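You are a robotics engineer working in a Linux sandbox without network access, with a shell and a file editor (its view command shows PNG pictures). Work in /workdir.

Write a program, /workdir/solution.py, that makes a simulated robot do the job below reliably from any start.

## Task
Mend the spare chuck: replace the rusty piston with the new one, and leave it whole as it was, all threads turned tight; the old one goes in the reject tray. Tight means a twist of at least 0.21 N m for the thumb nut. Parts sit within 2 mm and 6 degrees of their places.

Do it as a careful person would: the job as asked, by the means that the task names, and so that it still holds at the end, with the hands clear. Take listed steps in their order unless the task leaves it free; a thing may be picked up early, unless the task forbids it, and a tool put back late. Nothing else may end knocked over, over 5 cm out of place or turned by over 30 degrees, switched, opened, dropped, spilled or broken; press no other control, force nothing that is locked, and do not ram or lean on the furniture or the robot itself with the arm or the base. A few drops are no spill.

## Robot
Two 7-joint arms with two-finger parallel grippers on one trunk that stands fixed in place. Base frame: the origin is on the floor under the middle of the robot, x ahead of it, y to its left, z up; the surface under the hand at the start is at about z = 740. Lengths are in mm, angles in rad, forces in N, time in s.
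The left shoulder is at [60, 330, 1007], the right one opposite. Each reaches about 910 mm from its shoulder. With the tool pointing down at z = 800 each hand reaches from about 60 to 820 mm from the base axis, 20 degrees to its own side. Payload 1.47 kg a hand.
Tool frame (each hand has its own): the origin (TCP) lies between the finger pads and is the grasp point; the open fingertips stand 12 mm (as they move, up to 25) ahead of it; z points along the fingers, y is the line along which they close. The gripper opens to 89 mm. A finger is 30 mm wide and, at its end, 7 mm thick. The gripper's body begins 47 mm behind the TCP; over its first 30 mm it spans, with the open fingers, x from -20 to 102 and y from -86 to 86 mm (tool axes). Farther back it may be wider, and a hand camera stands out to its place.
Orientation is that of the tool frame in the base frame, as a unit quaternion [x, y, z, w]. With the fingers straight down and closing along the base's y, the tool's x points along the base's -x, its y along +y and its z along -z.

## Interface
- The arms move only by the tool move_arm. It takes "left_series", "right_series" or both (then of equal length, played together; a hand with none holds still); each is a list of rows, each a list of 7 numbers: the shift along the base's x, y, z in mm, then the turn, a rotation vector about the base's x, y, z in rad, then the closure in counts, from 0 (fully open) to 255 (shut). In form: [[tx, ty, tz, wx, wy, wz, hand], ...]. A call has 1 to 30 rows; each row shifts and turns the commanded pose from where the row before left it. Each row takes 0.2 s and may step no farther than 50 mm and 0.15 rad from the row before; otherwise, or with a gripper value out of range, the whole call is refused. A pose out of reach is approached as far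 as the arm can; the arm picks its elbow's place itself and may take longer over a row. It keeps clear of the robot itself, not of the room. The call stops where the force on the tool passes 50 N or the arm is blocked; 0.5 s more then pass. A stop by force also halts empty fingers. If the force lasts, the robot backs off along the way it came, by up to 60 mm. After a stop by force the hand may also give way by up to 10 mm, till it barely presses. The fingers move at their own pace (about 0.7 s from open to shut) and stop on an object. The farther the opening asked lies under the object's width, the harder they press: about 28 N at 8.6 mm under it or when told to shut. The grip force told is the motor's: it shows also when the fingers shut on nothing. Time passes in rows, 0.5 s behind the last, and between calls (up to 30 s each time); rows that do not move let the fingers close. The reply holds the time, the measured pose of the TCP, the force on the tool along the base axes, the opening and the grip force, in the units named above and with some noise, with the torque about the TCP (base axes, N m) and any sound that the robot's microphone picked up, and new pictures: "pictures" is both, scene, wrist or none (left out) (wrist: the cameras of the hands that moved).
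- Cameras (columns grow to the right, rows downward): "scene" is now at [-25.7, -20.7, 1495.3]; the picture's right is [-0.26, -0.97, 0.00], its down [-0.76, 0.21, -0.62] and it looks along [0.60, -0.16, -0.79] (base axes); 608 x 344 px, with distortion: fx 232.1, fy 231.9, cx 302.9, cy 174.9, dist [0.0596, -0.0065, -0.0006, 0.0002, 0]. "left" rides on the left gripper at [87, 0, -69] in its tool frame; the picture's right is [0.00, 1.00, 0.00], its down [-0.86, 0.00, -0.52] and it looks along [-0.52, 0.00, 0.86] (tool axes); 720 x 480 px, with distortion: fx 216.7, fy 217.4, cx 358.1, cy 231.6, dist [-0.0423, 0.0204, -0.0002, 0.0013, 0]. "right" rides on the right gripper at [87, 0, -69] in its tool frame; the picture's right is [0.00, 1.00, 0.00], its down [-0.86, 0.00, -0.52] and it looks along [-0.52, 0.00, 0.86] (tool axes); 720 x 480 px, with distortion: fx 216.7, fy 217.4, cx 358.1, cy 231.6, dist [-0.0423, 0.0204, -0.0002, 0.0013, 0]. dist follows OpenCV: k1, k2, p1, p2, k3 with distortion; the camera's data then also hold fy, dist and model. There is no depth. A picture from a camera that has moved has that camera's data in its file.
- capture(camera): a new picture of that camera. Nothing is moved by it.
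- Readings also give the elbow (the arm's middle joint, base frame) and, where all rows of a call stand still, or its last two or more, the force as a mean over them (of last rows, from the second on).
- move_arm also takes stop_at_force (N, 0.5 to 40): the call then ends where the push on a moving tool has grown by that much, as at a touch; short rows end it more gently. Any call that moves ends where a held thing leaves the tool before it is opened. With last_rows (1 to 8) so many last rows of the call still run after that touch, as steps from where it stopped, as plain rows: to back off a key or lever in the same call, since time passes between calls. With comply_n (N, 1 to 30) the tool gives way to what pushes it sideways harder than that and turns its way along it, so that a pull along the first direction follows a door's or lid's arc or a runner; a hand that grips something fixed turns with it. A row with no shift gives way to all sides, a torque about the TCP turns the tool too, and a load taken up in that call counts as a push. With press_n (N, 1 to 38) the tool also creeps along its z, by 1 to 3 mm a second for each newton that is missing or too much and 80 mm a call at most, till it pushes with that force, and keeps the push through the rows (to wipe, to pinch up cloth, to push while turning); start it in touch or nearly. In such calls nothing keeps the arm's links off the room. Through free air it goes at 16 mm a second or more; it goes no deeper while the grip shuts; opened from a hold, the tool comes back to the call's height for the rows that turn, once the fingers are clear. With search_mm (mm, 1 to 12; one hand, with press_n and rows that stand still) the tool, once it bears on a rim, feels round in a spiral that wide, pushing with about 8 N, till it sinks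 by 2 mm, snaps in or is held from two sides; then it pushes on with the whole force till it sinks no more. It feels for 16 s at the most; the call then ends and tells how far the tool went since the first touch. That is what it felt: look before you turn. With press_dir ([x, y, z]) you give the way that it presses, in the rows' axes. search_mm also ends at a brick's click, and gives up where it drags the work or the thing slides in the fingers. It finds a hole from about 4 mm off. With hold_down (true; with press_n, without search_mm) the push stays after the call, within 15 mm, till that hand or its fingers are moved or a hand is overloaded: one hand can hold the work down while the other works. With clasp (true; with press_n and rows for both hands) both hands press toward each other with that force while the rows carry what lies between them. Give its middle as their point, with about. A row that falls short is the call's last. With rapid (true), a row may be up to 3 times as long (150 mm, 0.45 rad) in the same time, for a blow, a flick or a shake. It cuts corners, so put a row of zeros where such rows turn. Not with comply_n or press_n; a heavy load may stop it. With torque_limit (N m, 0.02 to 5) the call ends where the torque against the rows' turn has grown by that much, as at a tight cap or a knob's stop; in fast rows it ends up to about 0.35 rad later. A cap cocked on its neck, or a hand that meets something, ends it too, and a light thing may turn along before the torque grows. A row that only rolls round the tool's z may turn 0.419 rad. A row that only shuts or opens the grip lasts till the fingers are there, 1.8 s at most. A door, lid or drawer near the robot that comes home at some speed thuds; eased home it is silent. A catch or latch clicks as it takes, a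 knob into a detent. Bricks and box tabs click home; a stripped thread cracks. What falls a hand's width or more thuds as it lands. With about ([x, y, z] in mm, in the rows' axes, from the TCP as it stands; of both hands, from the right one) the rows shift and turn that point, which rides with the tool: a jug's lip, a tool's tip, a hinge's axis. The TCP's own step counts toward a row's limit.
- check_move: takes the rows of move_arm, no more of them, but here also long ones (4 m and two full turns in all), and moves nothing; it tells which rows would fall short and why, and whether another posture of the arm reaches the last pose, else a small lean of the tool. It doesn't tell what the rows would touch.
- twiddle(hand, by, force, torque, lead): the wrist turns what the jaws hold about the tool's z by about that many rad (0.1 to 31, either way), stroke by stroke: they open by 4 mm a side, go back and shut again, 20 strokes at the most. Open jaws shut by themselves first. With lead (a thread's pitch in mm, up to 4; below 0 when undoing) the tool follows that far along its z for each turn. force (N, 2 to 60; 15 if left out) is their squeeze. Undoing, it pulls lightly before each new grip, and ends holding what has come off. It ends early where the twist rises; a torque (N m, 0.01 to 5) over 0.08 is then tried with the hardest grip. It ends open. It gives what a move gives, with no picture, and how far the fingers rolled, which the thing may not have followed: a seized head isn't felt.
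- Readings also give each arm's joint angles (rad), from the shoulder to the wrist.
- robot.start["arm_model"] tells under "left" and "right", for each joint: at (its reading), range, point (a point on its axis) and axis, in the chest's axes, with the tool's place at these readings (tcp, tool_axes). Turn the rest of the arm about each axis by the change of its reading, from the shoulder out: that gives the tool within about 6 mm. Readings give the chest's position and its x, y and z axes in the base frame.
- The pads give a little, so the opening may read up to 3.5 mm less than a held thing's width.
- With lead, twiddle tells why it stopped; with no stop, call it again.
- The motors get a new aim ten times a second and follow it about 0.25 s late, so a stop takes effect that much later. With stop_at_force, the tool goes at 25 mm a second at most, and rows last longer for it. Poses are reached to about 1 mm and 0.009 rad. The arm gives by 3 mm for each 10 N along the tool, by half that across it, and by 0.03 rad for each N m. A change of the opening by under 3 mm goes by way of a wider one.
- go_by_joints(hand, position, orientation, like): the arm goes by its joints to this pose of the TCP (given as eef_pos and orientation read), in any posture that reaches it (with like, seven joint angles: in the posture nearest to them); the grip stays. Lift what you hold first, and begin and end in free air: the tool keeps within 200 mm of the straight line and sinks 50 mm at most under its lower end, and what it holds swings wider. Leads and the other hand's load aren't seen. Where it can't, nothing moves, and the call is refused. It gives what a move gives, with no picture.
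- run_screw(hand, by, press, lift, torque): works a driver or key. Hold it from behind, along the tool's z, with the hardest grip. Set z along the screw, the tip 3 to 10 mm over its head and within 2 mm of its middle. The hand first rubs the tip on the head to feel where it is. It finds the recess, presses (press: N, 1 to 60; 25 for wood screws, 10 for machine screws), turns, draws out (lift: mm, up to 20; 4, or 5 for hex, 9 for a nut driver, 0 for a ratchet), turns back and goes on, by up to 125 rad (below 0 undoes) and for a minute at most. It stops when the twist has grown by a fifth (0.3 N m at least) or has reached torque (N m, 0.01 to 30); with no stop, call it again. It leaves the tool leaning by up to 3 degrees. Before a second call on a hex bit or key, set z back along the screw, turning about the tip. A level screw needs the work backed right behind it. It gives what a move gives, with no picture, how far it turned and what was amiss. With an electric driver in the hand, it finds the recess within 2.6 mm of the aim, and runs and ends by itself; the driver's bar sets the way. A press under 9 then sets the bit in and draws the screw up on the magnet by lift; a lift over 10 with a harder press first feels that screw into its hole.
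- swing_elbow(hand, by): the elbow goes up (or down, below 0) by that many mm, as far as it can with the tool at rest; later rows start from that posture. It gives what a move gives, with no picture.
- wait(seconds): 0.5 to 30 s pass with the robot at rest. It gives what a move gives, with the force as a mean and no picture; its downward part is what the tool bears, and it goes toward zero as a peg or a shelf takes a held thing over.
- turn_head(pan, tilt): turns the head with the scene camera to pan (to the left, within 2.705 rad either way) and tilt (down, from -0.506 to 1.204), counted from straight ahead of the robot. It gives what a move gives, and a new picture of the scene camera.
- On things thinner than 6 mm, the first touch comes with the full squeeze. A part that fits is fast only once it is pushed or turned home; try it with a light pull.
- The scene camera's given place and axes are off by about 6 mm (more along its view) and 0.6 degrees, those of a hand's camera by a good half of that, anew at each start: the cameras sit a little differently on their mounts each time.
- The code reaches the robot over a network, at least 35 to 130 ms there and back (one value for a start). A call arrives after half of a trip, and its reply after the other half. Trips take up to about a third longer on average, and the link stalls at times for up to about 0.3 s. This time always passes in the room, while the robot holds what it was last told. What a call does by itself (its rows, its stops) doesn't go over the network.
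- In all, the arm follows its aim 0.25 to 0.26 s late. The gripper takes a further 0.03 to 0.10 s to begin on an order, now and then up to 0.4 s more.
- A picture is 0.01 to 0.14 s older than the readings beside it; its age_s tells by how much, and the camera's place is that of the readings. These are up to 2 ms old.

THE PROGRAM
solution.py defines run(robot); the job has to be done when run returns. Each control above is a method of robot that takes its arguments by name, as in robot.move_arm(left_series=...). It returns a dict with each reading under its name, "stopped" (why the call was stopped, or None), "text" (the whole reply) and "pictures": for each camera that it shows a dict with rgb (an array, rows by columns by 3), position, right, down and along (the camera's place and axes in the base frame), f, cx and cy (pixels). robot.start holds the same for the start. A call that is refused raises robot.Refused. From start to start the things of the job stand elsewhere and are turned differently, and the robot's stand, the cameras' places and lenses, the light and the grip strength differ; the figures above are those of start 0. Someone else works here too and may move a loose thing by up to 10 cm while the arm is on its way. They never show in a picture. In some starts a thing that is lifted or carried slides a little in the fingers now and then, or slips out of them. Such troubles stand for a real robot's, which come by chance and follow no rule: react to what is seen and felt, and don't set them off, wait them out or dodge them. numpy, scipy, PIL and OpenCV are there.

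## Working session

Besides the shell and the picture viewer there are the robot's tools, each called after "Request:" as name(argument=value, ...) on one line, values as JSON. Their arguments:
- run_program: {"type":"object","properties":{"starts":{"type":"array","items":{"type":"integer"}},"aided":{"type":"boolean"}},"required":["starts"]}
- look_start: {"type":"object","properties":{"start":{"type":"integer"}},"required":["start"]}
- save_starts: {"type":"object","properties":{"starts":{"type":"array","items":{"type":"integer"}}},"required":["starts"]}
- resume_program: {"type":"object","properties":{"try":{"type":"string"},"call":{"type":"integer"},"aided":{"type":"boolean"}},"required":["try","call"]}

Start 0 reads:
time: 0.0
left_eef_pos: [448.4, 114.8, 1002.0]
left_orientation: [0.0, 1.0, 0.0, 0.0]
left_wrist_force: [-0.5, -1.0, -0.5]
left_moment: [-0.02, -0.02, -0.03]
left_opening: 88.8
left_grip_force: 0.0
left_joint angles: [0.567, -0.106, -0.059, 2.058, -0.007, 1.19, -2.63]
left_elbow: [78.2, 323.3, 1302.8]
right_eef_pos: [420.2, -194.0, 1008.7]
right_orientation: [0.0, 1.0, 0.0, 0.0]
right_wrist_force: [0.2, 0.7, -0.1]
right_moment: [-0.03, -0.01, 0.01]
right_opening: 88.7
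right_grip_force: 0.1
right_joint angles: [1.408, -0.522, -0.871, 2.217, -0.407, 1.302, -2.419]
right_elbow: [83.7, -451.4, 1277.1]
chest position: [-0.1, -0.2, 1007.0]
chest axes: [[1.0, -0.0002, 0.0], [0.0002, 1.0, 0.0], [0.0, 0.0, 1.0]]
head pan, tilt: [-0.265, 0.902]
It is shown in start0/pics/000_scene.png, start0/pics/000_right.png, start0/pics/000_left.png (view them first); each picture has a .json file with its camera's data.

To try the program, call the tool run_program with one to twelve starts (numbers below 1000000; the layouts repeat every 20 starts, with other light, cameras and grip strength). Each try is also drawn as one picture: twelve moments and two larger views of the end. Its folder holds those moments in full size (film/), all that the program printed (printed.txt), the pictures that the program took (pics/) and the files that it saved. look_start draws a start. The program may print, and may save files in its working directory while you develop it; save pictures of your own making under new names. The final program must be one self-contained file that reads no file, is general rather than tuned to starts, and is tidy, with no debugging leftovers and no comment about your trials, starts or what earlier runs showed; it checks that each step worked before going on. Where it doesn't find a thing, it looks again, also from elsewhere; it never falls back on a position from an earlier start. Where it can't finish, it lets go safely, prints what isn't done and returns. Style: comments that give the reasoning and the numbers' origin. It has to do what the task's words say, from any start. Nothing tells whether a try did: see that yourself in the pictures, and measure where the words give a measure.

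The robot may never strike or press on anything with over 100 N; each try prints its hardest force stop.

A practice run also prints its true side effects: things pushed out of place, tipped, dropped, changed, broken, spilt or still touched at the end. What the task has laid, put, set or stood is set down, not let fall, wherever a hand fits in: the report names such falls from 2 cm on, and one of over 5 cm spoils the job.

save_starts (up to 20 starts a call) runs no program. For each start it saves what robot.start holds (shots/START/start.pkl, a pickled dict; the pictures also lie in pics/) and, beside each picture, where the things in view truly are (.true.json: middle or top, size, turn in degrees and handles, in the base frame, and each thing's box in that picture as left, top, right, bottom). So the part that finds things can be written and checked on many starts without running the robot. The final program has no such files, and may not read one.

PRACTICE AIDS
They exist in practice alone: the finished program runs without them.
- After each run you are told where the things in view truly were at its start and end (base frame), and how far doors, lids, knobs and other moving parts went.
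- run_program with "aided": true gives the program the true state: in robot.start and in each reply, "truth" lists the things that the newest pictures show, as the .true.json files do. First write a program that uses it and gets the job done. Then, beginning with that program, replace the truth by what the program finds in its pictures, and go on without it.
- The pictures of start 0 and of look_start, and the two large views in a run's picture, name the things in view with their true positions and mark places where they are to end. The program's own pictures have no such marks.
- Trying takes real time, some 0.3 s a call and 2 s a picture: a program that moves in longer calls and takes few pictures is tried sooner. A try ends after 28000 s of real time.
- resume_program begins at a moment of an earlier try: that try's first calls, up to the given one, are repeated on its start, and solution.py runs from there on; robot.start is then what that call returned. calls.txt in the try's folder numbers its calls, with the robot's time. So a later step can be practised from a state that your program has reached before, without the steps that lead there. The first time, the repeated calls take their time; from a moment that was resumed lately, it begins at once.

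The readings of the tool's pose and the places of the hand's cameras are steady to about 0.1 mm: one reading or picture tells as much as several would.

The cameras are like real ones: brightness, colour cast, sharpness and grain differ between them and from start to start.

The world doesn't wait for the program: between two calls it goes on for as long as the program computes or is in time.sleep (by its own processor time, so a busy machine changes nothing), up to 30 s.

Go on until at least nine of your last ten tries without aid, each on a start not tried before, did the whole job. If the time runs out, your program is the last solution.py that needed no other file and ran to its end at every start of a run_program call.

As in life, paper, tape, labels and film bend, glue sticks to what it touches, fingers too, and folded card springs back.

```bash
cd /workdir; ls -laR . | head -50; cat start0/pics/*.json; nproc; free -g; python3 -c "import cv2, scipy, numpy; print(cv2.__version__, scipy.__version__, numpy.__version__)"
```

```text
.:
total 16
drwxr-xr-x  4 agent agent 4096 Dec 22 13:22 .
drwxr-xr-x 22 root  root  4096 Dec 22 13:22 ..
drwxr-xr-x  2 agent agent 4096 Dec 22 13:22 pics
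drwxr-xr-x  3 agent agent 4096 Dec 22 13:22 start0

./pics:
total 8
drwxr-xr-x 2 agent agent 4096 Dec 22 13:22 .
drwxr-xr-x 4 agent agent 4096 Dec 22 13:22 ..

./start0:
total 12
drwxr-xr-x 3 agent agent 4096 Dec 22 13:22 .
drwxr-xr-x 4 agent agent 4096 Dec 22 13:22 ..
drwxr-xr-x 2 agent agent 4096 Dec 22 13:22 pics

./start0/pics:
total 1032
drwxr-xr-x 2 agent agent   4096 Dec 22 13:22 .
drwxr-xr-x 3 agent agent   4096 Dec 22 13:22 ..
-rw-r--r-- 1 agent agent    269 Jan  1  1970 000_left.json
-rw-r--r-- 1 agent agent 382676 Jan  1  1970 000_left.png
-rw-r--r-- 1 agent agent    274 Jan  1  1970 000_right.json
-rw-r--r-- 1 agent agent 375112 Jan  1  1970 000_right.png
-rw-r--r-- 1 agent agent    276 Jan  1  1970 000_scene.json
-rw-r--r-- 1 agent agent 272712 Jan  1  1970 000_scene.png
{"position": [361.8, 114.4, 1071.0], "right": [0.0011, 1.0, 0.0], "down": [0.8556, -0.001, 0.5177], "along": [0.5177, -0.0005, -0.8556], "f": 216.7, "cx": 358.1, "cy": 231.6, "fy": 217.4, "dist": [-0.0423, 0.0204, -0.0002, 0.0013, 0], "model": "radial", "age_s": 0.038}{"position": [334.0, -193.2, 1078.0], "right": [0.0012, 1.0, -0.0001], "down": [0.8555, -0.001, 0.5179], "along": [0.5179, -0.0008, -0.8555], "f": 216.7, "cx": 358.1, "cy": 231.6, "fy": 217.4, "dist": [-0.0423, 0.0204, -0.0002, 0.0013, 0], "model": "radial", "age_s": 0.026}{"position": [-25.7, -20.7, 1495.3], "right": [-0.2616, -0.9652, 0.0], "down": [-0.7577, 0.2054, -0.6194], "along": [0.5979, -0.1621, -0.7851], "f": 232.1, "cx": 302.9, "cy": 174.9, "fy": 231.9, "dist": [0.0596, -0.0065, -0.0006, 0.0002, 0], "model": "radial", "age_s": 0.046}2
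               total        used        free      shared  buff/cache   available
Mem:               3           0           3           0           0           3
Swap:              0           0           0
4.12.0 1.16.1 2.3.5
```

View /workdir/start0/pics/000_scene.png

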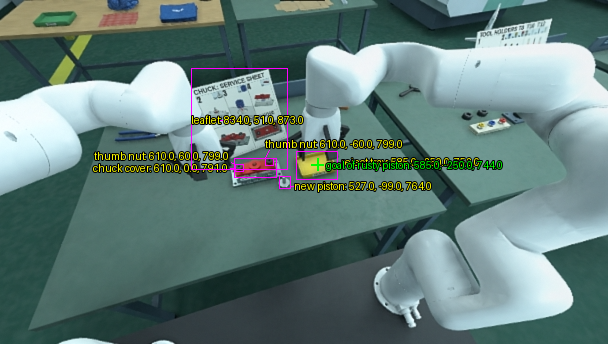

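View /workdir/start0/pics/000_right.png

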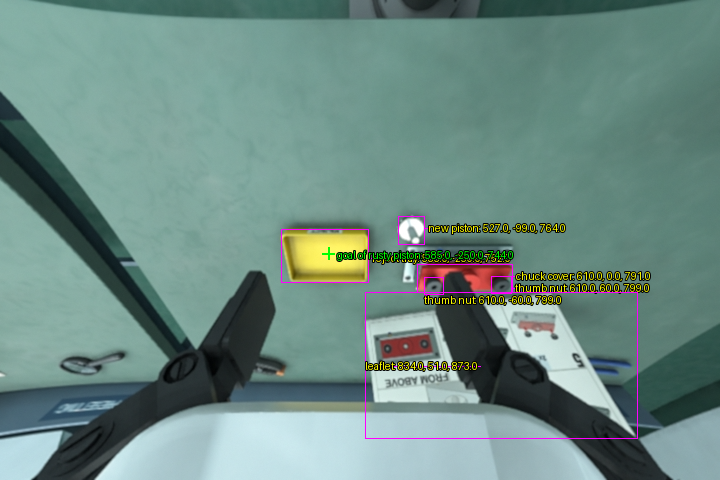

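View /workdir/start0/pics/000_left.png

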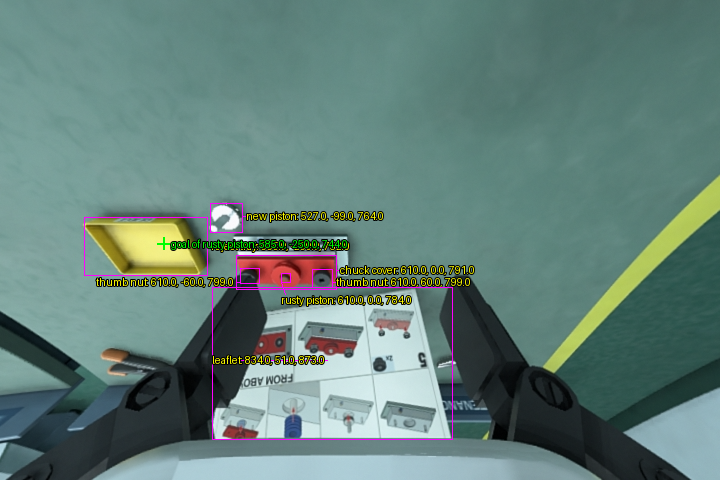

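Request:
save_starts(starts=[0,1,2,3,4,5,6,7,8,9,10,11,12,13,14,15,16,17,18,19])

```text
shots/0: start.pkl, pics/000_scene.true.json, pics/000_right.true.json, pics/000_left.true.json
shots/1: start.pkl, pics/000_scene.true.json, pics/000_right.true.json, pics/000_left.true.json
shots/2: start.pkl, pics/000_scene.true.json, pics/000_right.true.json, pics/000_left.true.json
shots/3: start.pkl, pics/000_scene.true.json, pics/000_right.true.json, pics/000_left.true.json
shots/4: start.pkl, pics/000_scene.true.json, pics/000_right.true.json, pics/000_left.true.json
shots/5: start.pkl, pics/000_scene.true.json, pics/000_right.true.json, pics/000_left.true.json
shots/6: start.pkl, pics/000_scene.true.json, pics/000_right.true.json, pics/000_left.true.json
shots/7: start.pkl, pics/000_scene.true.json, pics/000_right.true.json, pics/000_left.true.json
shots/8: start.pkl, pics/000_scene.true.json, pics/000_right.true.json, pics/000_left.true.json
shots/9: start.pkl, pics/000_scene.true.json, pics/000_right.true.json, pics/000_left.true.json
shots/10: start.pkl, pics/000_scene.true.json, pics/000_right.true.json, pics/000_left.true.json
shots/11: start.pkl, pics/000_scene.true.json, pics/000_right.true.json, pics/000_left.true.json
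shots/12: start.pkl, pics/000_scene.true.json, pics/000_right.true.json, pics/000_left.true.json
shots/13: start.pkl, pics/000_scene.true.json, pics/000_right.true.json, pics/000_left.true.json
shots/14: start.pkl, pics/000_scene.true.json, pics/000_right.true.json, pics/000_left.true.json
shots/15: start.pkl, pics/000_scene.true.json, pics/000_right.true.json, pics/000_left.true.json
shots/16: start.pkl, pics/000_scene.true.json, pics/000_right.true.json, pics/000_left.true.json
shots/17: start.pkl, pics/000_scene.true.json, pics/000_right.true.json, pics/000_left.true.json
shots/18: start.pkl, pics/000_scene.true.json, pics/000_right.true.json, pics/000_left.true.json
shots/19: start.pkl, pics/000_scene.true.json, pics/000_right.true.json, pics/000_left.true.json
```

Request:
look_start(start=1)

```text
time: 0.0
left_eef_pos: [457.1, 276.5, 1059.3]
left_orientation: [0.0, 1.0, 0.0, 0.0]
left_wrist_force: [-0.1, 0.5, -1.3]
left_moment: [0.0, -0.03, 0.0]
left_opening: 88.8
left_grip_force: 0.1
left_joint angles: [1.199, -0.454, -0.862, 2.039, -0.344, 1.421, -2.698]
left_elbow: [61.2, 437.5, 1284.0]
right_eef_pos: [359.5, -155.2, 1105.5]
right_orientation: [0.0, 1.0, 0.0, 0.0]
right_wrist_force: [-0.3, 0.1, 0.0]
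right_moment: [-0.01, 0.0, 0.0]
right_opening: 88.8
right_grip_force: 0.0
right_joint angles: [1.133, -0.496, -0.443, 2.058, -0.206, 1.539, -2.398]
right_elbow: [38.4, -428.5, 1288.6]
chest position: [-0.1, -0.0, 1007.0]
chest axes: [[1.0, 0.0, 0.0], [0.0, 1.0, 0.0], [0.0, 0.0, 1.0]]
head pan, tilt: [-0.154, 0.913]
pictures: runs/002_start1/pics/000_scene.png, runs/002_start1/pics/000_right.png, runs/002_start1/pics/000_left.png
```

```bash
cd /workdir; cat shots/0/pics/000_left.true.json; echo; cat shots/0/pics/000_scene.true.json; echo; python3 -c "
import pickle
d=pickle.load(open('shots/0/start.pkl','rb'))
for k,v in d.items():
    if k=='pictures':
        for c,p in v.items(): print(c,{a:(b if a!='rgb' else b.shape) for a,b in p.items()})
    else: print(k,repr(v))
"
```

```text
{"time_s": 0.0, "things": [{"name": "new piston", "centre": [527.0, -99.0, 764.0], "size": [44.0, 44.0, 47.0], "yaw": -76.0, "tilt": 0, "foot_top_z": [740.0, 787.0], "box": [210, 203, 242, 232]}, {"name": "chuck cover", "centre": [610.0, 0.0, 791.0], "size": [160.0, 54.0, 23.0], "yaw": -90.0, "tilt": 0, "foot_top_z": [780.0, 803.0], "box": [236, 255, 336, 289]}, {"name": "thumb nut", "centre": [610.0, 60.0, 799.0], "size": [30.0, 30.0, 19.0], "yaw": -90.0, "tilt": 0, "foot_top_z": [790.0, 809.0], "box": [312, 269, 332, 287]}, {"name": "thumb nut", "centre": [610.0, -60.0, 799.0], "size": [30.0, 30.0, 19.0], "yaw": -90.0, "tilt": 0, "foot_top_z": [790.0, 809.0], "box": [240, 268, 259, 283]}, {"name": "rusty piston", "centre": [610.0, 0.0, 784.0], "size": [44.0, 44.0, 47.0], "yaw": -90.0, "tilt": 0, "foot_top_z": [760.0, 807.0], "box": [281, 273, 290, 282]}, {"name": "reject tray", "top": [585.0, -250.0, 744.0], "size": [140.0, 100.0], "yaw": -90.0}, {"name": "reject tray", "centre": [585.0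, -250.0, 752.0], "size": [150.0, 110.0, 25.0], "yaw": -90.0, "tilt": 0, "foot_top_z": [740.0, 765.0], "box": [84, 217, 207, 275]}, {"name": "leaflet", "centre": [834.0, 51.0, 873.0], "size": [420.0, 193.0, 265.0], "yaw": -77.0, "tilt": 0, "foot_top_z": [740.0, 1005.0], "box": [212, 287, 452, 439]}]}
{"time_s": 0.0, "things": [{"name": "new piston", "centre": [527.0, -99.0, 764.0], "size": [44.0, 44.0, 47.0], "yaw": -76.0, "tilt": 0, "foot_top_z": [740.0, 787.0], "box": [279, 176, 290, 188]}, {"name": "chuck cover", "centre": [610.0, 0.0, 791.0], "size": [160.0, 54.0, 23.0], "yaw": -90.0, "tilt": 0, "foot_top_z": [780.0, 803.0], "box": [234, 158, 276, 177]}, {"name": "thumb nut", "centre": [610.0, 60.0, 799.0], "size": [30.0, 30.0, 19.0], "yaw": -90.0, "tilt": 0, "foot_top_z": [790.0, 809.0], "box": [235, 164, 243, 171]}, {"name": "thumb nut", "centre": [610.0, -60.0, 799.0], "size": [30.0, 30.0, 19.0], "yaw": -90.0, "tilt": 0, "foot_top_z": [790.0, 809.0], "box": [265, 158, 273, 165]}, {"name": "rusty piston", "centre": [610.0, 0.0, 784.0], "size": [44.0, 44.0, 47.0], "yaw": -90.0, "tilt": 0, "foot_top_z": [760.0, 807.0]}, {"name": "reject tray", "top": [585.0, -250.0, 744.0], "size": [140.0, 100.0], "yaw": -90.0}, {"name": "reject tray", "centre": [585.0, -250.0, 752.0], "size": [150.0, 110.0, 25.0], "yaw": -90.0, "tilt": 0, "foot_top_z": [740.0, 765.0], "box": [296, 151, 337, 179]}, {"name": "leaflet", "centre": [834.0, 51.0, 873.0], "size": [420.0, 193.0, 265.0], "yaw": -77.0, "tilt": 0, "foot_top_z": [740.0, 1005.0], "box": [191, 68, 287, 169]}]}
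stopped None
text 'time: 0.0\nleft_eef_pos: [448.4, 114.8, 1002.0]\nleft_orientation: [0.0, 1.0, 0.0, 0.0]\nleft_wrist_force: [-0.5, -1.0, -0.5]\nleft_moment: [-0.02, -0.02, -0.03]\nleft_opening: 88.8\nleft_grip_force: 0.0\nleft_joint angles: [0.567, -0.106, -0.059, 2.058, -0.007, 1.19, -2.63]\nleft_elbow: [78.2, 323.3, 1302.8]\nright_eef_pos: [420.2, -194.0, 1008.7]\nright_orientation: [0.0, 1.0, 0.0, 0.0]\nright_wrist_force: [0.2, 0.7, -0.1]\nright_moment: [-0.03, -0.01, 0.01]\nright_opening: 88.7\nright_grip_force: 0.1\nright_joint angles: [1.408, -0.522, -0.871, 2.217, -0.407, 1.302, -2.419]\nright_elbow: [83.7, -451.4, 1277.1]\nchest position: [-0.1, -0.2, 1007.0]\nchest axes: [[1.0, -0.0002, 0.0], [0.0002, 1.0, 0.0], [0.0, 0.0, 1.0]]\nhead pan, tilt: [-0.265, 0.902]'
time 0.0
left_eef_pos [448.4, 114.8, 1002.0]
left_orientation [0.0, 1.0, 0.0, 0.0]
left_wrist_force [-0.5, -1.0, -0.5]
left_moment [-0.02, -0.02, -0.03]
left_opening 88.8
left_grip_force 0.0
left_joint angles [0.567, -0.106, -0.059, 2.058, -0.007, 1.19, -2.63]
left_elbow [78.2, 323.3, 1302.8]
right_eef_pos [420.2, -194.0, 1008.7]
right_orientation [0.0, 1.0, 0.0, 0.0]
right_wrist_force [0.2, 0.7, -0.1]
right_moment [-0.03, -0.01, 0.01]
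right_opening 88.7
right_grip_force 0.1
right_joint angles [1.408, -0.522, -0.871, 2.217, -0.407, 1.302, -2.419]
right_elbow [83.7, -451.4, 1277.1]
chest position [-0.1, -0.2, 1007.0]
chest axes [[1.0, -0.0002, 0.0], [0.0002, 1.0, 0.0], [0.0, 0.0, 1.0]]
head pan, tilt [-0.265, 0.902]
scene {'position': array([ -25.7,  -20.7, 1495.3]), 'right': array([-0.2616, -0.9652,  0.    ]), 'down': array([-0.7577,  0.2054, -0.6194]), 'along': array([ 0.5979, -0.1621, -0.7851]), 'f': 232.1, 'cx': 302.9, 'cy': 174.9, 'fy': 231.9, 'dist': array([ 0.0596, -0.0065, -0.0006,  0.0002,  0.    ]), 'model': 'radial', 'age_s': 0.046, 'rgb': (344, 608, 3)}
right {'position': array([ 334. , -193.2, 1078. ]), 'right': array([ 1.2e-03,  1.0e+00, -1.0e-04]), 'down': array([ 0.8555, -0.001 ,  0.5179]), 'along': array([ 5.179e-01, -8.000e-04, -8.555e-01]), 'f': 216.7, 'cx': 358.1, 'cy': 231.6, 'fy': 217.4, 'dist': array([-0.0423,  0.0204, -0.0002,  0.0013,  0.    ]), 'model': 'radial', 'age_s': 0.026, 'rgb': (480, 720, 3)}
left {'position': array([ 361.8,  114.4, 1071. ]), 'right': array([0.0011, 1.    , 0.    ]), 'down': array([ 0.8556, -0.001 ,  0.5177]), 'along': array([ 5.177e-01, -5.000e-04, -8.556e-01]), 'f': 216.7, 'cx': 358.1, 'cy': 231.6, 'fy': 217.4, 'dist': array([-0.0423,  0.0204, -0.0002,  0.0013,  0.    ]), 'model': 'radial', 'age_s': 0.038, 'rgb': (480, 720, 3)}
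arm_model {'left': {'at': [0.56741, -0.10681, -0.05917, 2.05809, -0.00681, 1.19014, -2.63056], 'range': [[-3.05433, 3.05433], [-2.02458, 2.05949], [-3.05433, 3.05433], [-0.05236, 3.15905], [-3.05433, 3.05433], [-1.65806, 3.10669], [-3.05433, 3.05433]], 'point': [[60.0, 330.0, 0.0], [60.0, 330.0, 0.0], [33.6, 346.8, 291.3], [79.2, 321.4, 296.9], [382.0, 152.2, 241.6], [382.0, 152.2, 241.6], [448.3, 115.0, 144.7]], 'axis': [[0.0, 0.0, -1.0], [0.5374, 0.8433, 0.0], [0.09, -0.0573, -0.9943], [0.487, 0.8734, -0.0063], [-0.8098, 0.4542, 0.3715], [0.4892, 0.8722, 0.0], [-0.0001, 0.0001, 1.0]], 'slides': [False, False, False, False, False, False, False], 'tcp': [448.3, 115.0, -5.1], 'tool_axes': [[-1.0, 0.0002, -0.0001], [0.0002, 1.0, -0.0001], [0.0001, -0.0001, -1.0]]}, 'right': {'at': [1.40848, -0.52133, -0.87162, 2.21622, -0.40684, 1.30167, -2.41972], 'range': [[-3.05433, 3.05433], [-2.02458, 2.05949], [-3.05433, 3.05433], [-0.05236, 3.15905], [-3.05433, 3.05433], [-1.65806, 3.10669], [-3.05433, 3.05433]], 'point': [[60.0, -330.0, 0.0], [60.0, -330.0, 0.0], [36.4, -474.0, 254.1], [80.8, -451.6, 270.9], [363.2, -244.0, 248.5], [363.2, -244.0, 248.5], [420.2, -193.8, 151.5]], 'axis': [[0.0, 0.0, 1.0], [-0.9869, 0.1615, 0.0], [-0.0804, -0.4915, 0.8672], [-0.5279, 0.759, 0.3812], [0.7238, 0.6368, -0.2657], [-0.6606, 0.7507, -0.0003], [0.0003, -0.0001, -1.0]], 'slides': [False, False, False, False, False, False, False], 'tcp': [420.3, -193.8, 1.8], 'tool_axes': [[-1.0, 0.0002, -0.0003], [0.0002, 1.0, -0.0001], [0.0003, -0.0001, -1.0]]}}
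```

View /workdir/runs/002_start1/pics/000_scene.png

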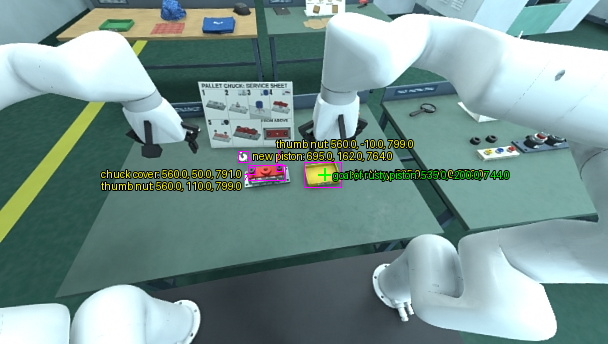

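```bash
cd /workdir; cat > tab.py <<'E'
import json,pickle
for s in range(20):
    T={}
    for c in ('scene','left','right'):
        for t in json.load(open(f'shots/{s}/pics/000_{c}.true.json'))['things']:
            if 'centre' in t: T[(t['name'],tuple(t['centre']))]=(t['yaw'],t['size'],t['foot_top_z'])
    d=pickle.load(open(f'shots/{s}/start.pkl','rb'))
    print(s,'L',d['left_eef_pos'],'R',d['right_eef_pos'],d['head pan, tilt'],d['chest position'],d['left_orientation'],d['right_orientation'])
    for k,v in sorted(T.items()): print('   ',k,v)
E
python3 tab.py
python3 -c "
from PIL import Image
W=Image.new('RGB',(608*3,344*4))
for s in range(12):
    W.paste(Image.open(f'shots/{s}/pics/000_scene.png'),(608*(s%3),344*(s//3)))
W.save('pics/m1.png')
"
```

```text
0 L [448.4, 114.8, 1002.0] R [420.2, -194.0, 1008.7] [-0.265, 0.902] [-0.1, -0.2, 1007.0] [0.0, 1.0, 0.0, 0.0] [0.0, 1.0, 0.0, 0.0]
    ('chuck cover', (610.0, 0.0, 791.0)) (-90.0, [160.0, 54.0, 23.0], [780.0, 803.0])
    ('leaflet', (834.0, 51.0, 873.0)) (-77.0, [420.0, 193.0, 265.0], [740.0, 1005.0])
    ('new piston', (527.0, -99.0, 764.0)) (-76.0, [44.0, 44.0, 47.0], [740.0, 787.0])
    ('reject tray', (585.0, -250.0, 752.0)) (-90.0, [150.0, 110.0, 25.0], [740.0, 765.0])
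    ('rusty piston', (610.0, 0.0, 784.0)) (-90.0, [44.0, 44.0, 47.0], [760.0, 807.0])
    ('thumb nut', (610.0, -60.0, 799.0)) (-90.0, [30.0, 30.0, 19.0], [790.0, 809.0])
    ('thumb nut', (610.0, 60.0, 799.0)) (-90.0, [30.0, 30.0, 19.0], [790.0, 809.0])
1 L [457.1, 276.5, 1059.3] R [359.5, -155.2, 1105.5] [-0.154, 0.913] [-0.1, -0.0, 1007.0] [0.0, 1.0, 0.0, 0.0] [0.0, 1.0, 0.0, 0.0]
    ('chuck cover', (560.0, 50.0, 791.0)) (-90.0, [160.0, 54.0, 23.0], [780.0, 803.0])
    ('new piston', (695.0, 162.0, 764.0)) (148.0, [44.0, 44.0, 47.0], [740.0, 787.0])
    ('reject tray', (535.0, -200.0, 752.0)) (-90.0, [150.0, 110.0, 25.0], [740.0, 765.0])
    ('rusty piston', (560.0, 50.0, 784.0)) (-90.0, [44.0, 44.0, 47.0], [760.0, 807.0])
    ('thumb nut', (560.0, -10.0, 799.0)) (-90.0, [30.0, 30.0, 19.0], [790.0, 809.0])
    ('thumb nut', (560.0, 110.0, 799.0)) (-90.0, [30.0, 30.0, 19.0], [790.0, 809.0])
2 L [512.0, 327.5, 1006.9] R [383.4, -80.7, 1106.5] [0.068, 0.96] [0.1, -0.1, 1006.9] [0.0, 1.0, 0.0, 0.0] [0.0, 1.0, 0.0, 0.0]
    ('chuck cover', (560.0, 100.0, 791.0)) (-90.0, [160.0, 54.0, 23.0], [780.0, 803.0])
    ('leaflet', (817.0, 122.0, 873.0)) (-93.0, [420.0, 193.0, 265.0], [740.0, 1005.0])
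    ('new piston', (359.0, 139.0, 764.0)) (89.0, [44.0, 44.0, 47.0], [740.0, 787.0])
    ('reject tray', (535.0, -150.0, 752.0)) (-90.0, [150.0, 110.0, 25.0], [740.0, 765.0])
    ('rusty piston', (560.0, 100.0, 784.0)) (-90.0, [44.0, 44.0, 47.0], [760.0, 807.0])
    ('thumb nut', (560.0, 40.0, 799.0)) (-90.0, [30.0, 30.0, 19.0], [790.0, 809.0])
    ('thumb nut', (560.0, 160.0, 799.0)) (-90.0, [30.0, 30.0, 19.0], [790.0, 809.0])
3 L [435.1, 309.4, 1012.7] R [443.3, -133.2, 1060.6] [-0.178, 0.967] [0.2, -0.1, 1007.0] [0.0, 1.0, 0.0, 0.0] [0.0, 1.0, 0.0, 0.0]
    ('chuck cover', (610.0, 100.0, 791.0)) (-90.0, [160.0, 54.0, 23.0], [780.0, 803.0])
    ('new piston', (491.0, 117.0, 764.0)) (-114.0, [44.0, 44.0, 47.0], [740.0, 787.0])
    ('reject tray', (585.0, -150.0, 752.0)) (-90.0, [150.0, 110.0, 25.0], [740.0, 765.0])
    ('rusty piston', (610.0, 100.0, 784.0)) (-90.0, [44.0, 44.0, 47.0], [760.0, 807.0])
    ('thumb nut', (610.0, 40.0, 799.0)) (-90.0, [30.0, 30.0, 19.0], [790.0, 809.0])
    ('thumb nut', (610.0, 160.0, 799.0)) (-90.0, [30.0, 30.0, 19.0], [790.0, 809.0])
4 L [429.6, 246.1, 1005.5] R [434.8, -158.9, 1071.7] [-0.005, 0.93] [0.1, 0.1, 1006.9] [0.0, 1.0, 0.0, 0.0] [0.001, 1.0, 0.0, 0.001]
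    ('chuck cover', (560.0, 100.0, 791.0)) (-90.0, [160.0, 54.0, 23.0], [780.0, 803.0])
    ('leaflet', (750.0, 19.0, 873.0)) (-80.0, [420.0, 193.0, 265.0], [740.0, 1005.0])
    ('new piston', (441.0, 52.0, 764.0)) (-160.0, [44.0, 44.0, 47.0], [740.0, 787.0])
    ('reject tray', (535.0, -150.0, 752.0)) (-90.0, [150.0, 110.0, 25.0], [740.0, 765.0])
    ('rusty piston', (560.0, 100.0, 784.0)) (-90.0, [44.0, 44.0, 47.0], [760.0, 807.0])
    ('thumb nut', (560.0, 40.0, 799.0)) (-90.0, [30.0, 30.0, 19.0], [790.0, 809.0])
    ('thumb nut', (560.0, 160.0, 799.0)) (-90.0, [30.0, 30.0, 19.0], [790.0, 809.0])
5 L [417.2, 200.2, 1015.0] R [363.4, -146.0, 1091.0] [-0.049, 0.867] [-0.2, 0.1, 1007.0] [0.0, 1.0, 0.0, 0.0] [0.0, 1.0, 0.0, 0.0]
    ('chuck cover', (610.0, 0.0, 791.0)) (-90.0, [160.0, 54.0, 23.0], [780.0, 803.0])
    ('new piston', (683.0, 153.0, 764.0)) (-108.0, [44.0, 44.0, 47.0], [740.0, 787.0])
    ('reject tray', (585.0, -250.0, 752.0)) (-90.0, [150.0, 110.0, 25.0], [740.0, 765.0])
    ('rusty piston', (610.0, 0.0, 784.0)) (-90.0, [44.0, 44.0, 47.0], [760.0, 807.0])
    ('thumb nut', (610.0, -60.0, 799.0)) (-90.0, [30.0, 30.0, 19.0], [790.0, 809.0])
    ('thumb nut', (610.0, 60.0, 799.0)) (-90.0, [30.0, 30.0, 19.0], [790.0, 809.0])
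6 L [415.4, 204.1, 1073.0] R [440.7, -141.1, 1053.3] [-0.033, 0.829] [0.1, -0.1, 1007.1] [0.0, 1.0, 0.0, 0.0] [0.0, 1.0, 0.0, 0.0]
    ('chuck cover', (610.0, 100.0, 791.0)) (-90.0, [160.0, 54.0, 23.0], [780.0, 803.0])
    ('new piston', (754.0, 128.0, 764.0)) (-108.0, [44.0, 44.0, 47.0], [740.0, 787.0])
    ('reject tray', (585.0, -150.0, 752.0)) (-90.0, [150.0, 110.0, 25.0], [740.0, 765.0])
    ('rusty piston', (610.0, 100.0, 784.0)) (-90.0, [44.0, 44.0, 47.0], [760.0, 807.0])
    ('thumb nut', (610.0, 40.0, 799.0)) (-90.0, [30.0, 30.0, 19.0], [790.0, 809.0])
    ('thumb nut', (610.0, 160.0, 799.0)) (-90.0, [30.0, 30.0, 19.0], [790.0, 809.0])
7 L [424.0, 185.6, 1021.1] R [423.3, -187.1, 1024.9] [-0.188, 0.932] [-0.2, -0.1, 1007.0] [0.0, 1.0, 0.0, 0.0] [0.0, 1.0, 0.0, 0.0]
    ('chuck cover', (610.0, 0.0, 791.0)) (-90.0, [160.0, 54.0, 23.0], [780.0, 803.0])
    ('leaflet', (792.0, -99.0, 873.0)) (-89.0, [420.0, 193.0, 265.0], [740.0, 1005.0])
    ('new piston', (541.0, 205.0, 764.0)) (-88.0, [44.0, 44.0, 47.0], [740.0, 787.0])
    ('reject tray', (585.0, -250.0, 752.0)) (-90.0, [150.0, 110.0, 25.0], [740.0, 765.0])
    ('thumb nut', (610.0, -60.0, 799.0)) (-90.0, [30.0, 30.0, 19.0], [790.0, 809.0])
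    ('thumb nut', (610.0, 60.0, 799.0)) (-90.0, [30.0, 30.0, 19.0], [790.0, 809.0])
8 L [393.2, 244.2, 1072.9] R [382.8, -82.3, 1070.3] [-0.019, 0.876] [0.0, 0.1, 1007.1] [0.0, 1.0, 0.0, 0.001] [0.0, 1.0, 0.0, 0.0]
    ('chuck cover', (610.0, 150.0, 791.0)) (-90.0, [160.0, 54.0, 23.0], [780.0, 803.0])
    ('new piston', (675.0, 320.0, 764.0)) (22.0, [44.0, 44.0, 47.0], [740.0, 787.0])
    ('reject tray', (585.0, -100.0, 752.0)) (-90.0, [150.0, 110.0, 25.0], [740.0, 765.0])
    ('rusty piston', (610.0, 150.0, 784.0)) (-90.0, [44.0, 44.0, 47.0], [760.0, 807.0])
    ('thumb nut', (610.0, 90.0, 799.0)) (-90.0, [30.0, 30.0, 19.0], [790.0, 809.0])
    ('thumb nut', (610.0, 210.0, 799.0)) (-90.0, [30.0, 30.0, 19.0], [790.0, 809.0])
9 L [373.9, 272.8, 1078.6] R [389.6, -39.5, 1046.4] [0.08, 0.873] [0.1, -0.1, 1007.0] [0.0, 1.0, 0.0, 0.0] [0.0, 1.0, 0.0, 0.0]
    ('chuck cover', (560.0, 150.0, 791.0)) (-90.0, [160.0, 54.0, 23.0], [780.0, 803.0])
    ('new piston', (656.0, 363.0, 764.0)) (-113.0, [44.0, 44.0, 47.0], [740.0, 787.0])
    ('reject tray', (535.0, -100.0, 752.0)) (-90.0, [150.0, 110.0, 25.0], [740.0, 765.0])
    ('rusty piston', (560.0, 150.0, 784.0)) (-90.0, [44.0, 44.0, 47.0], [760.0, 807.0])
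    ('thumb nut', (560.0, 90.0, 799.0)) (-90.0, [30.0, 30.0, 19.0], [790.0, 809.0])
    ('thumb nut', (560.0, 210.0, 799.0)) (-90.0, [30.0, 30.0, 19.0], [790.0, 809.0])
10 L [419.1, 196.7, 1017.1] R [436.1, -155.2, 1060.4] [0.084, 0.913] [-0.1, -0.0, 1007.1] [0.0, 1.0, 0.0, 0.0] [0.001, 1.0, 0.0, 0.001]
    ('chuck cover', (560.0, 100.0, 791.0)) (-90.0, [160.0, 54.0, 23.0], [780.0, 803.0])
    ('new piston', (470.0, 149.0, 764.0)) (-76.0, [44.0, 44.0, 47.0], [740.0, 787.0])
    ('reject tray', (535.0, -150.0, 752.0)) (-90.0, [150.0, 110.0, 25.0], [740.0, 765.0])
    ('rusty piston', (560.0, 100.0, 784.0)) (-90.0, [44.0, 44.0, 47.0], [760.0, 807.0])
    ('thumb nut', (560.0, 40.0, 799.0)) (-90.0, [30.0, 30.0, 19.0], [790.0, 809.0])
    ('thumb nut', (560.0, 160.0, 799.0)) (-90.0, [30.0, 30.0, 19.0], [790.0, 809.0])
11 L [424.1, 185.3, 1078.7] R [378.5, -99.5, 1082.2] [0.007, 0.874] [0.0, -0.0, 1006.9] [0.0, 1.0, 0.0, 0.0] [0.0, 1.0, 0.0, 0.0]
    ('chuck cover', (610.0, 50.0, 791.0)) (-90.0, [160.0, 54.0, 23.0], [780.0, 803.0])
    ('leaflet', (767.0, 99.0, 873.0)) (-87.0, [420.0, 193.0, 265.0], [740.0, 1005.0])
    ('new piston', (524.0, 317.0, 764.0)) (-102.0, [44.0, 44.0, 47.0], [740.0, 787.0])
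    ('reject tray', (585.0, -200.0, 752.0)) (-90.0, [150.0, 110.0, 25.0], [740.0, 765.0])
    ('rusty piston', (610.0, 50.0, 784.0)) (-90.0, [44.0, 44.0, 47.0], [760.0, 807.0])
    ('thumb nut', (610.0, -10.0, 799.0)) (-90.0, [30.0, 30.0, 19.0], [790.0, 809.0])
    ('thumb nut', (610.0, 110.0, 799.0)) (-90.0, [30.0, 30.0, 19.0], [790.0, 809.0])
12 L [362.0, 149.9, 1108.6] R [439.8, -143.8, 1048.3] [-0.033, 0.853] [-0.3, 0.1, 1006.9] [0.0, 1.0, 0.0, 0.0] [0.0, 1.0, 0.0, 0.0]
    ('chuck cover', (610.0, 0.0, 791.0)) (-90.0, [160.0, 54.0, 23.0], [780.0, 803.0])
    ('new piston', (564.0, 199.0, 764.0)) (165.0, [44.0, 44.0, 47.0], [740.0, 787.0])
    ('reject tray', (585.0, -250.0, 752.0)) (-90.0, [150.0, 110.0, 25.0], [740.0, 765.0])
    ('rusty piston', (610.0, 0.0, 784.0)) (-90.0, [44.0, 44.0, 47.0], [760.0, 807.0])
    ('thumb nut', (610.0, -60.0, 799.0)) (-90.0, [30.0, 30.0, 19.0], [790.0, 809.0])
    ('thumb nut', (610.0, 60.0, 799.0)) (-90.0, [30.0, 30.0, 19.0], [790.0, 809.0])
13 L [442.9, 242.5, 1088.3] R [550.2, -252.8, 1002.5] [-0.003, 0.817] [0.1, -0.0, 1006.9] [0.0, 1.0, 0.0, 0.0] [0.0, 1.0, 0.0, 0.0]
    ('chuck cover', (660.0, 50.0, 791.0)) (-90.0, [160.0, 54.0, 23.0], [780.0, 803.0])
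    ('new piston', (691.0, 215.0, 764.0)) (92.0, [44.0, 44.0, 47.0], [740.0, 787.0])
    ('reject tray', (635.0, -200.0, 752.0)) (-90.0, [150.0, 110.0, 25.0], [740.0, 765.0])
    ('rusty piston', (660.0, 50.0, 784.0)) (-90.0, [44.0, 44.0, 47.0], [760.0, 807.0])
    ('thumb nut', (660.0, -10.0, 799.0)) (-90.0, [30.0, 30.0, 19.0], [790.0, 809.0])
    ('thumb nut', (660.0, 110.0, 799.0)) (-90.0, [30.0, 30.0, 19.0], [790.0, 809.0])
14 L [438.0, 149.2, 1000.7] R [523.6, -326.9, 1031.6] [-0.278, 0.988] [-0.2, 0.0, 1006.8] [0.0, 1.0, 0.0, 0.0] [0.0, 1.0, 0.001, 0.0]
    ('chuck cover', (560.0, -50.0, 791.0)) (-90.0, [160.0, 54.0, 23.0], [780.0, 803.0])
    ('leaflet', (840.0, -179.0, 873.0)) (-75.0, [420.0, 193.0, 265.0], [740.0, 1005.0])
    ('new piston', (420.0, 109.0, 764.0)) (-159.0, [44.0, 44.0, 47.0], [740.0, 787.0])
    ('reject tray', (535.0, -300.0, 752.0)) (-90.0, [150.0, 110.0, 25.0], [740.0, 765.0])
    ('rusty piston', (560.0, -50.0, 784.0)) (-90.0, [44.0, 44.0, 47.0], [760.0, 807.0])
    ('thumb nut', (560.0, -110.0, 799.0)) (-90.0, [30.0, 30.0, 19.0], [790.0, 809.0])
    ('thumb nut', (560.0, 10.0, 799.0)) (-90.0, [30.0, 30.0, 19.0], [790.0, 809.0])
15 L [364.3, 143.6, 1082.6] R [362.5, -148.3, 1092.3] [-0.028, 0.951] [-0.1, 0.0, 1006.9] [0.0, 1.0, 0.0, 0.0] [0.0, 1.0, 0.0, 0.0]
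    ('chuck cover', (560.0, 0.0, 791.0)) (-90.0, [160.0, 54.0, 23.0], [780.0, 803.0])
    ('new piston', (431.0, -6.0, 764.0)) (-152.0, [44.0, 44.0, 47.0], [740.0, 787.0])
    ('reject tray', (535.0, -250.0, 752.0)) (-90.0, [150.0, 110.0, 25.0], [740.0, 765.0])
    ('rusty piston', (560.0, 0.0, 784.0)) (-90.0, [44.0, 44.0, 47.0], [760.0, 807.0])
    ('thumb nut', (560.0, -60.0, 799.0)) (-90.0, [30.0, 30.0, 19.0], [790.0, 809.0])
    ('thumb nut', (560.0, 60.0, 799.0)) (-90.0, [30.0, 30.0, 19.0], [790.0, 809.0])
16 L [354.2, 167.6, 1106.0] R [437.4, -152.3, 1057.8] [0.028, 0.935] [-0.1, -0.1, 1007.1] [0.0, 1.0, 0.0, 0.0] [0.001, 1.0, 0.0, 0.001]
    ('chuck cover', (560.0, 50.0, 791.0)) (-90.0, [160.0, 54.0, 23.0], [780.0, 803.0])
    ('new piston', (440.0, 111.0, 764.0)) (-152.0, [44.0, 44.0, 47.0], [740.0, 787.0])
    ('reject tray', (535.0, -200.0, 752.0)) (-90.0, [150.0, 110.0, 25.0], [740.0, 765.0])
    ('rusty piston', (560.0, 50.0, 784.0)) (-90.0, [44.0, 44.0, 47.0], [760.0, 807.0])
    ('thumb nut', (560.0, -10.0, 799.0)) (-90.0, [30.0, 30.0, 19.0], [790.0, 809.0])
    ('thumb nut', (560.0, 110.0, 799.0)) (-90.0, [30.0, 30.0, 19.0], [790.0, 809.0])
17 L [441.4, 139.5, 1003.4] R [415.1, -204.6, 1031.4] [-0.079, 0.904] [0.1, -0.0, 1007.0] [0.0, 1.0, 0.0, 0.0] [0.0, 1.0, 0.0, 0.0]
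    ('chuck cover', (610.0, 0.0, 791.0)) (-90.0, [160.0, 54.0, 23.0], [780.0, 803.0])
    ('new piston', (453.0, 26.0, 764.0)) (-6.0, [44.0, 44.0, 47.0], [740.0, 787.0])
    ('reject tray', (585.0, -250.0, 752.0)) (-90.0, [150.0, 110.0, 25.0], [740.0, 765.0])
    ('rusty piston', (610.0, 0.0, 784.0)) (-90.0, [44.0, 44.0, 47.0], [760.0, 807.0])
    ('thumb nut', (610.0, -60.0, 799.0)) (-90.0, [30.0, 30.0, 19.0], [790.0, 809.0])
    ('thumb nut', (610.0, 60.0, 799.0)) (-90.0, [30.0, 30.0, 19.0], [790.0, 809.0])
18 L [362.4, 148.9, 1096.0] R [365.0, -141.7, 1104.2] [-0.072, 0.904] [-0.1, -0.0, 1007.0] [0.0, 1.0, 0.0, 0.0] [0.0, 1.0, 0.0, 0.0]
    ('chuck cover', (610.0, 0.0, 791.0)) (-90.0, [160.0, 54.0, 23.0], [780.0, 803.0])
    ('new piston', (454.0, 194.0, 764.0)) (89.0, [44.0, 44.0, 47.0], [740.0, 787.0])
    ('reject tray', (585.0, -250.0, 752.0)) (-90.0, [150.0, 110.0, 25.0], [740.0, 765.0])
    ('rusty piston', (610.0, 0.0, 784.0)) (-90.0, [44.0, 44.0, 47.0], [760.0, 807.0])
    ('thumb nut', (610.0, -60.0, 799.0)) (-90.0, [30.0, 30.0, 19.0], [790.0, 809.0])
    ('thumb nut', (610.0, 60.0, 799.0)) (-90.0, [30.0, 30.0, 19.0], [790.0, 809.0])
19 L [422.6, 188.5, 1016.9] R [418.5, -197.9, 1015.4] [-0.037, 0.897] [-0.1, -0.0, 1007.0] [0.0, 1.0, 0.0, 0.0] [0.0, 1.0, 0.0, 0.0]
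    ('chuck cover', (610.0, 50.0, 791.0)) (-90.0, [160.0, 54.0, 23.0], [780.0, 803.0])
    ('new piston', (468.0, 101.0, 764.0)) (20.0, [44.0, 44.0, 47.0], [740.0, 787.0])
    ('reject tray', (585.0, -200.0, 752.0)) (-90.0, [150.0, 110.0, 25.0], [740.0, 765.0])
    ('rusty piston', (610.0, 50.0, 784.0)) (-90.0, [44.0, 44.0, 47.0], [760.0, 807.0])
    ('thumb nut', (610.0, -10.0, 799.0)) (-90.0, [30.0, 30.0, 19.0], [790.0, 809.0])
    ('thumb nut', (610.0, 110.0, 799.0)) (-90.0, [30.0, 30.0, 19.0], [790.0, 809.0])
```

View /workdir/pics/m1.png

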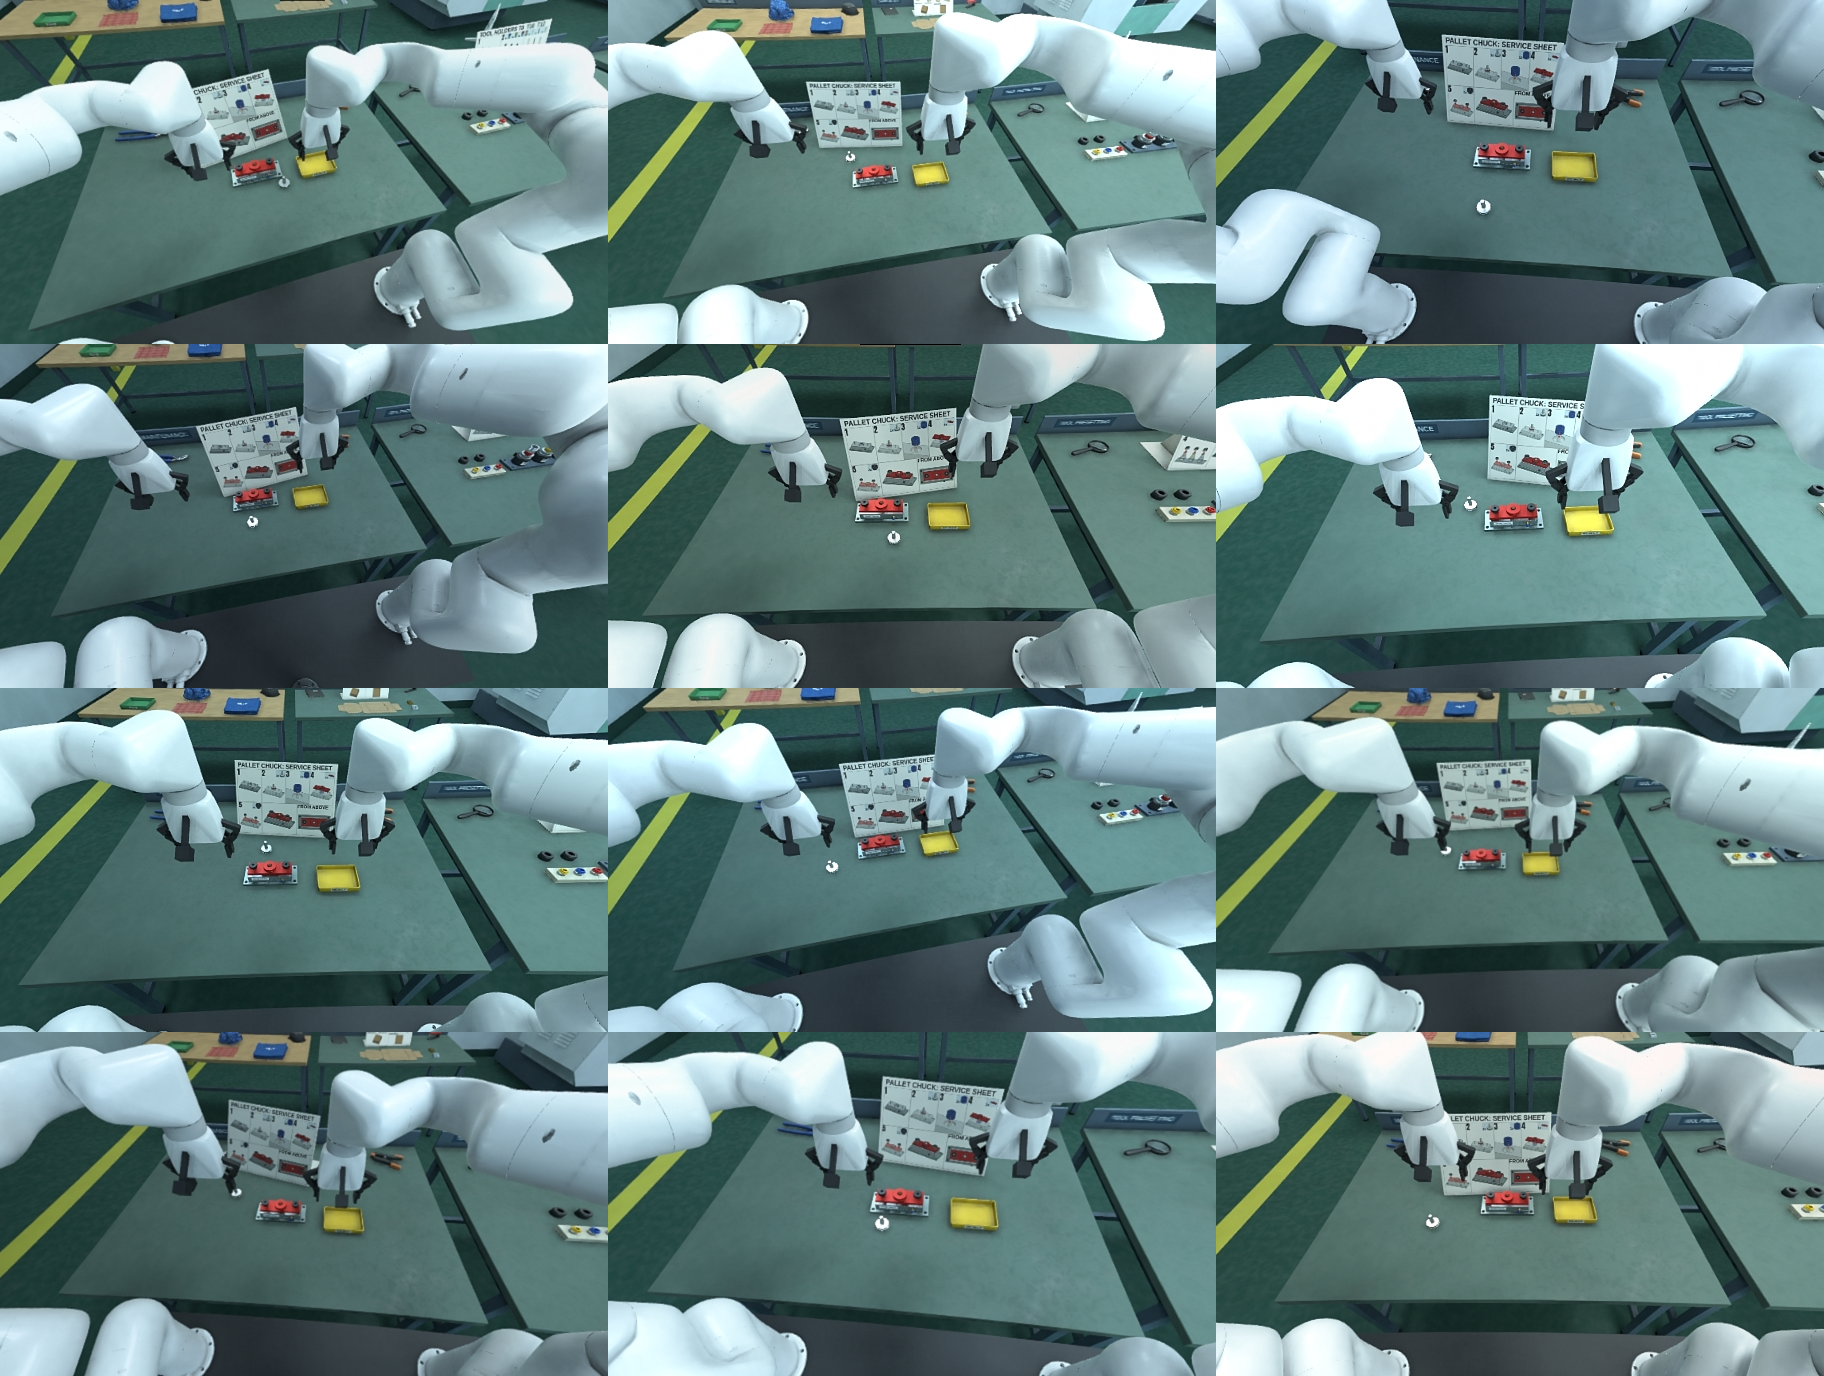

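```bash
cd /workdir; mkdir -p dev; cat > dev/lib0.py <<'E'
import numpy as np, cv2, pickle
from scipy.spatial.transform import Rotation as Rot
DOWN = Rot.from_quat([0,1,0,0])
class Bot:
    def __init__(s, robot):
        s.r=robot; s.last=robot.start; s.grip={'left':0,'right':0}; s.n=0
    def pos(s,h): return np.array(s.last[h+'_eef_pos'],float)
    def rot(s,h): return Rot.from_quat(s.last[h+'_orientation'])
    def call(s,name,**k):
        r=getattr(s.r,name)(**k)
        if 'left_eef_pos' in r: s.last=r
        return r
    def go(s,h,p=None,R=None,grip=None,step=40,still=0,**k):
        if grip is not None: s.grip[h]=grip
        d=np.zeros(3) if p is None else np.array(p,float)-s.pos(h)
        w=np.zeros(3) if R is None else (R*s.rot(h).inv()).as_rotvec()
        n=int(max(1,np.ceil(np.linalg.norm(d)/step),np.ceil(np.linalg.norm(w)/0.14)))
        rows=[[*map(float,d/n),*map(float,w/n),s.grip[h]]]*n+[[0]*6+[s.grip[h]]]*still
        while rows:
            r=s.call('move_arm',**{h+'_series':rows[:30]},**k); rows=rows[30:]
            if r['stopped']: print('STOP',r['stopped']); break
        return r
    def show(s,h,tag=''):
        r=s.last
        print(tag,'t',r['time'],r[h+'_eef_pos'],np.round((s.rot(h)*DOWN.inv()).as_rotvec(),3),'F',r[h+'_wrist_force'],'M',r[h+'_moment'],'open',r[h+'_opening'],r[h+'_grip_force'],'J',r[h+'_joint angles'],r['stopped'])
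    def snap(s,c,tag):
        r=s.r.capture(camera=c)
        pickle.dump({'pic':r['pictures'][c],'state':{k:v for k,v in s.last.items() if k not in('pictures','arm_model')},'truth':r.get('truth')},open(f'snap_{tag}.pkl','wb'))
        return r
def yaw(a,pitch=0): return Rot.from_rotvec([0,0,a])*Rot.from_rotvec([0,pitch,0])*DOWN
E
cat dev/lib0.py > solution.py; cat >> solution.py <<'E'
def run(robot):
    b=Bot(robot); h='left'
    b.go('right',[350,-350,1050])
    # leaflet centre (834,51,873), normal towards robot
    for i,(y,z) in enumerate([(140,960),(-80,960),(-80,900),(140,900)]):
        x=700-(y-51)*0.23+(z-900)*0.7+35
        b.go(h,[x,y,z+30],yaw(0.22,-0.4)); b.show(h); r=b.snap(h,f'leaf{i}')
    print(r['text']); print(r.keys())
    b.go(h,[600,0,930],yaw(0,0));
    b.go(h,[610,0,850],yaw(0,0)); b.show(h); b.snap(h,'c0')
    b.go(h,[560,0,850],yaw(0,0.5)); b.show(h); b.snap(h,'c1')
    b.go(h,[610,60,835],yaw(0,0)); b.show(h); b.snap(h,'c2')
    b.go(h,[527,-99,850],yaw(0,0));
    b.go(h,[527,-99,815],yaw(0,0)); b.show(h); b.snap(h,'p0')
    b.go(h,[500,40,850],yaw(0,0));
    b.go(h,[530,40,780],yaw(0,-0.4)); b.show(h); b.snap(h,'c3')
    b.go(h,[500,40,900],yaw(0,0));
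E
```

```text
(no output)
```

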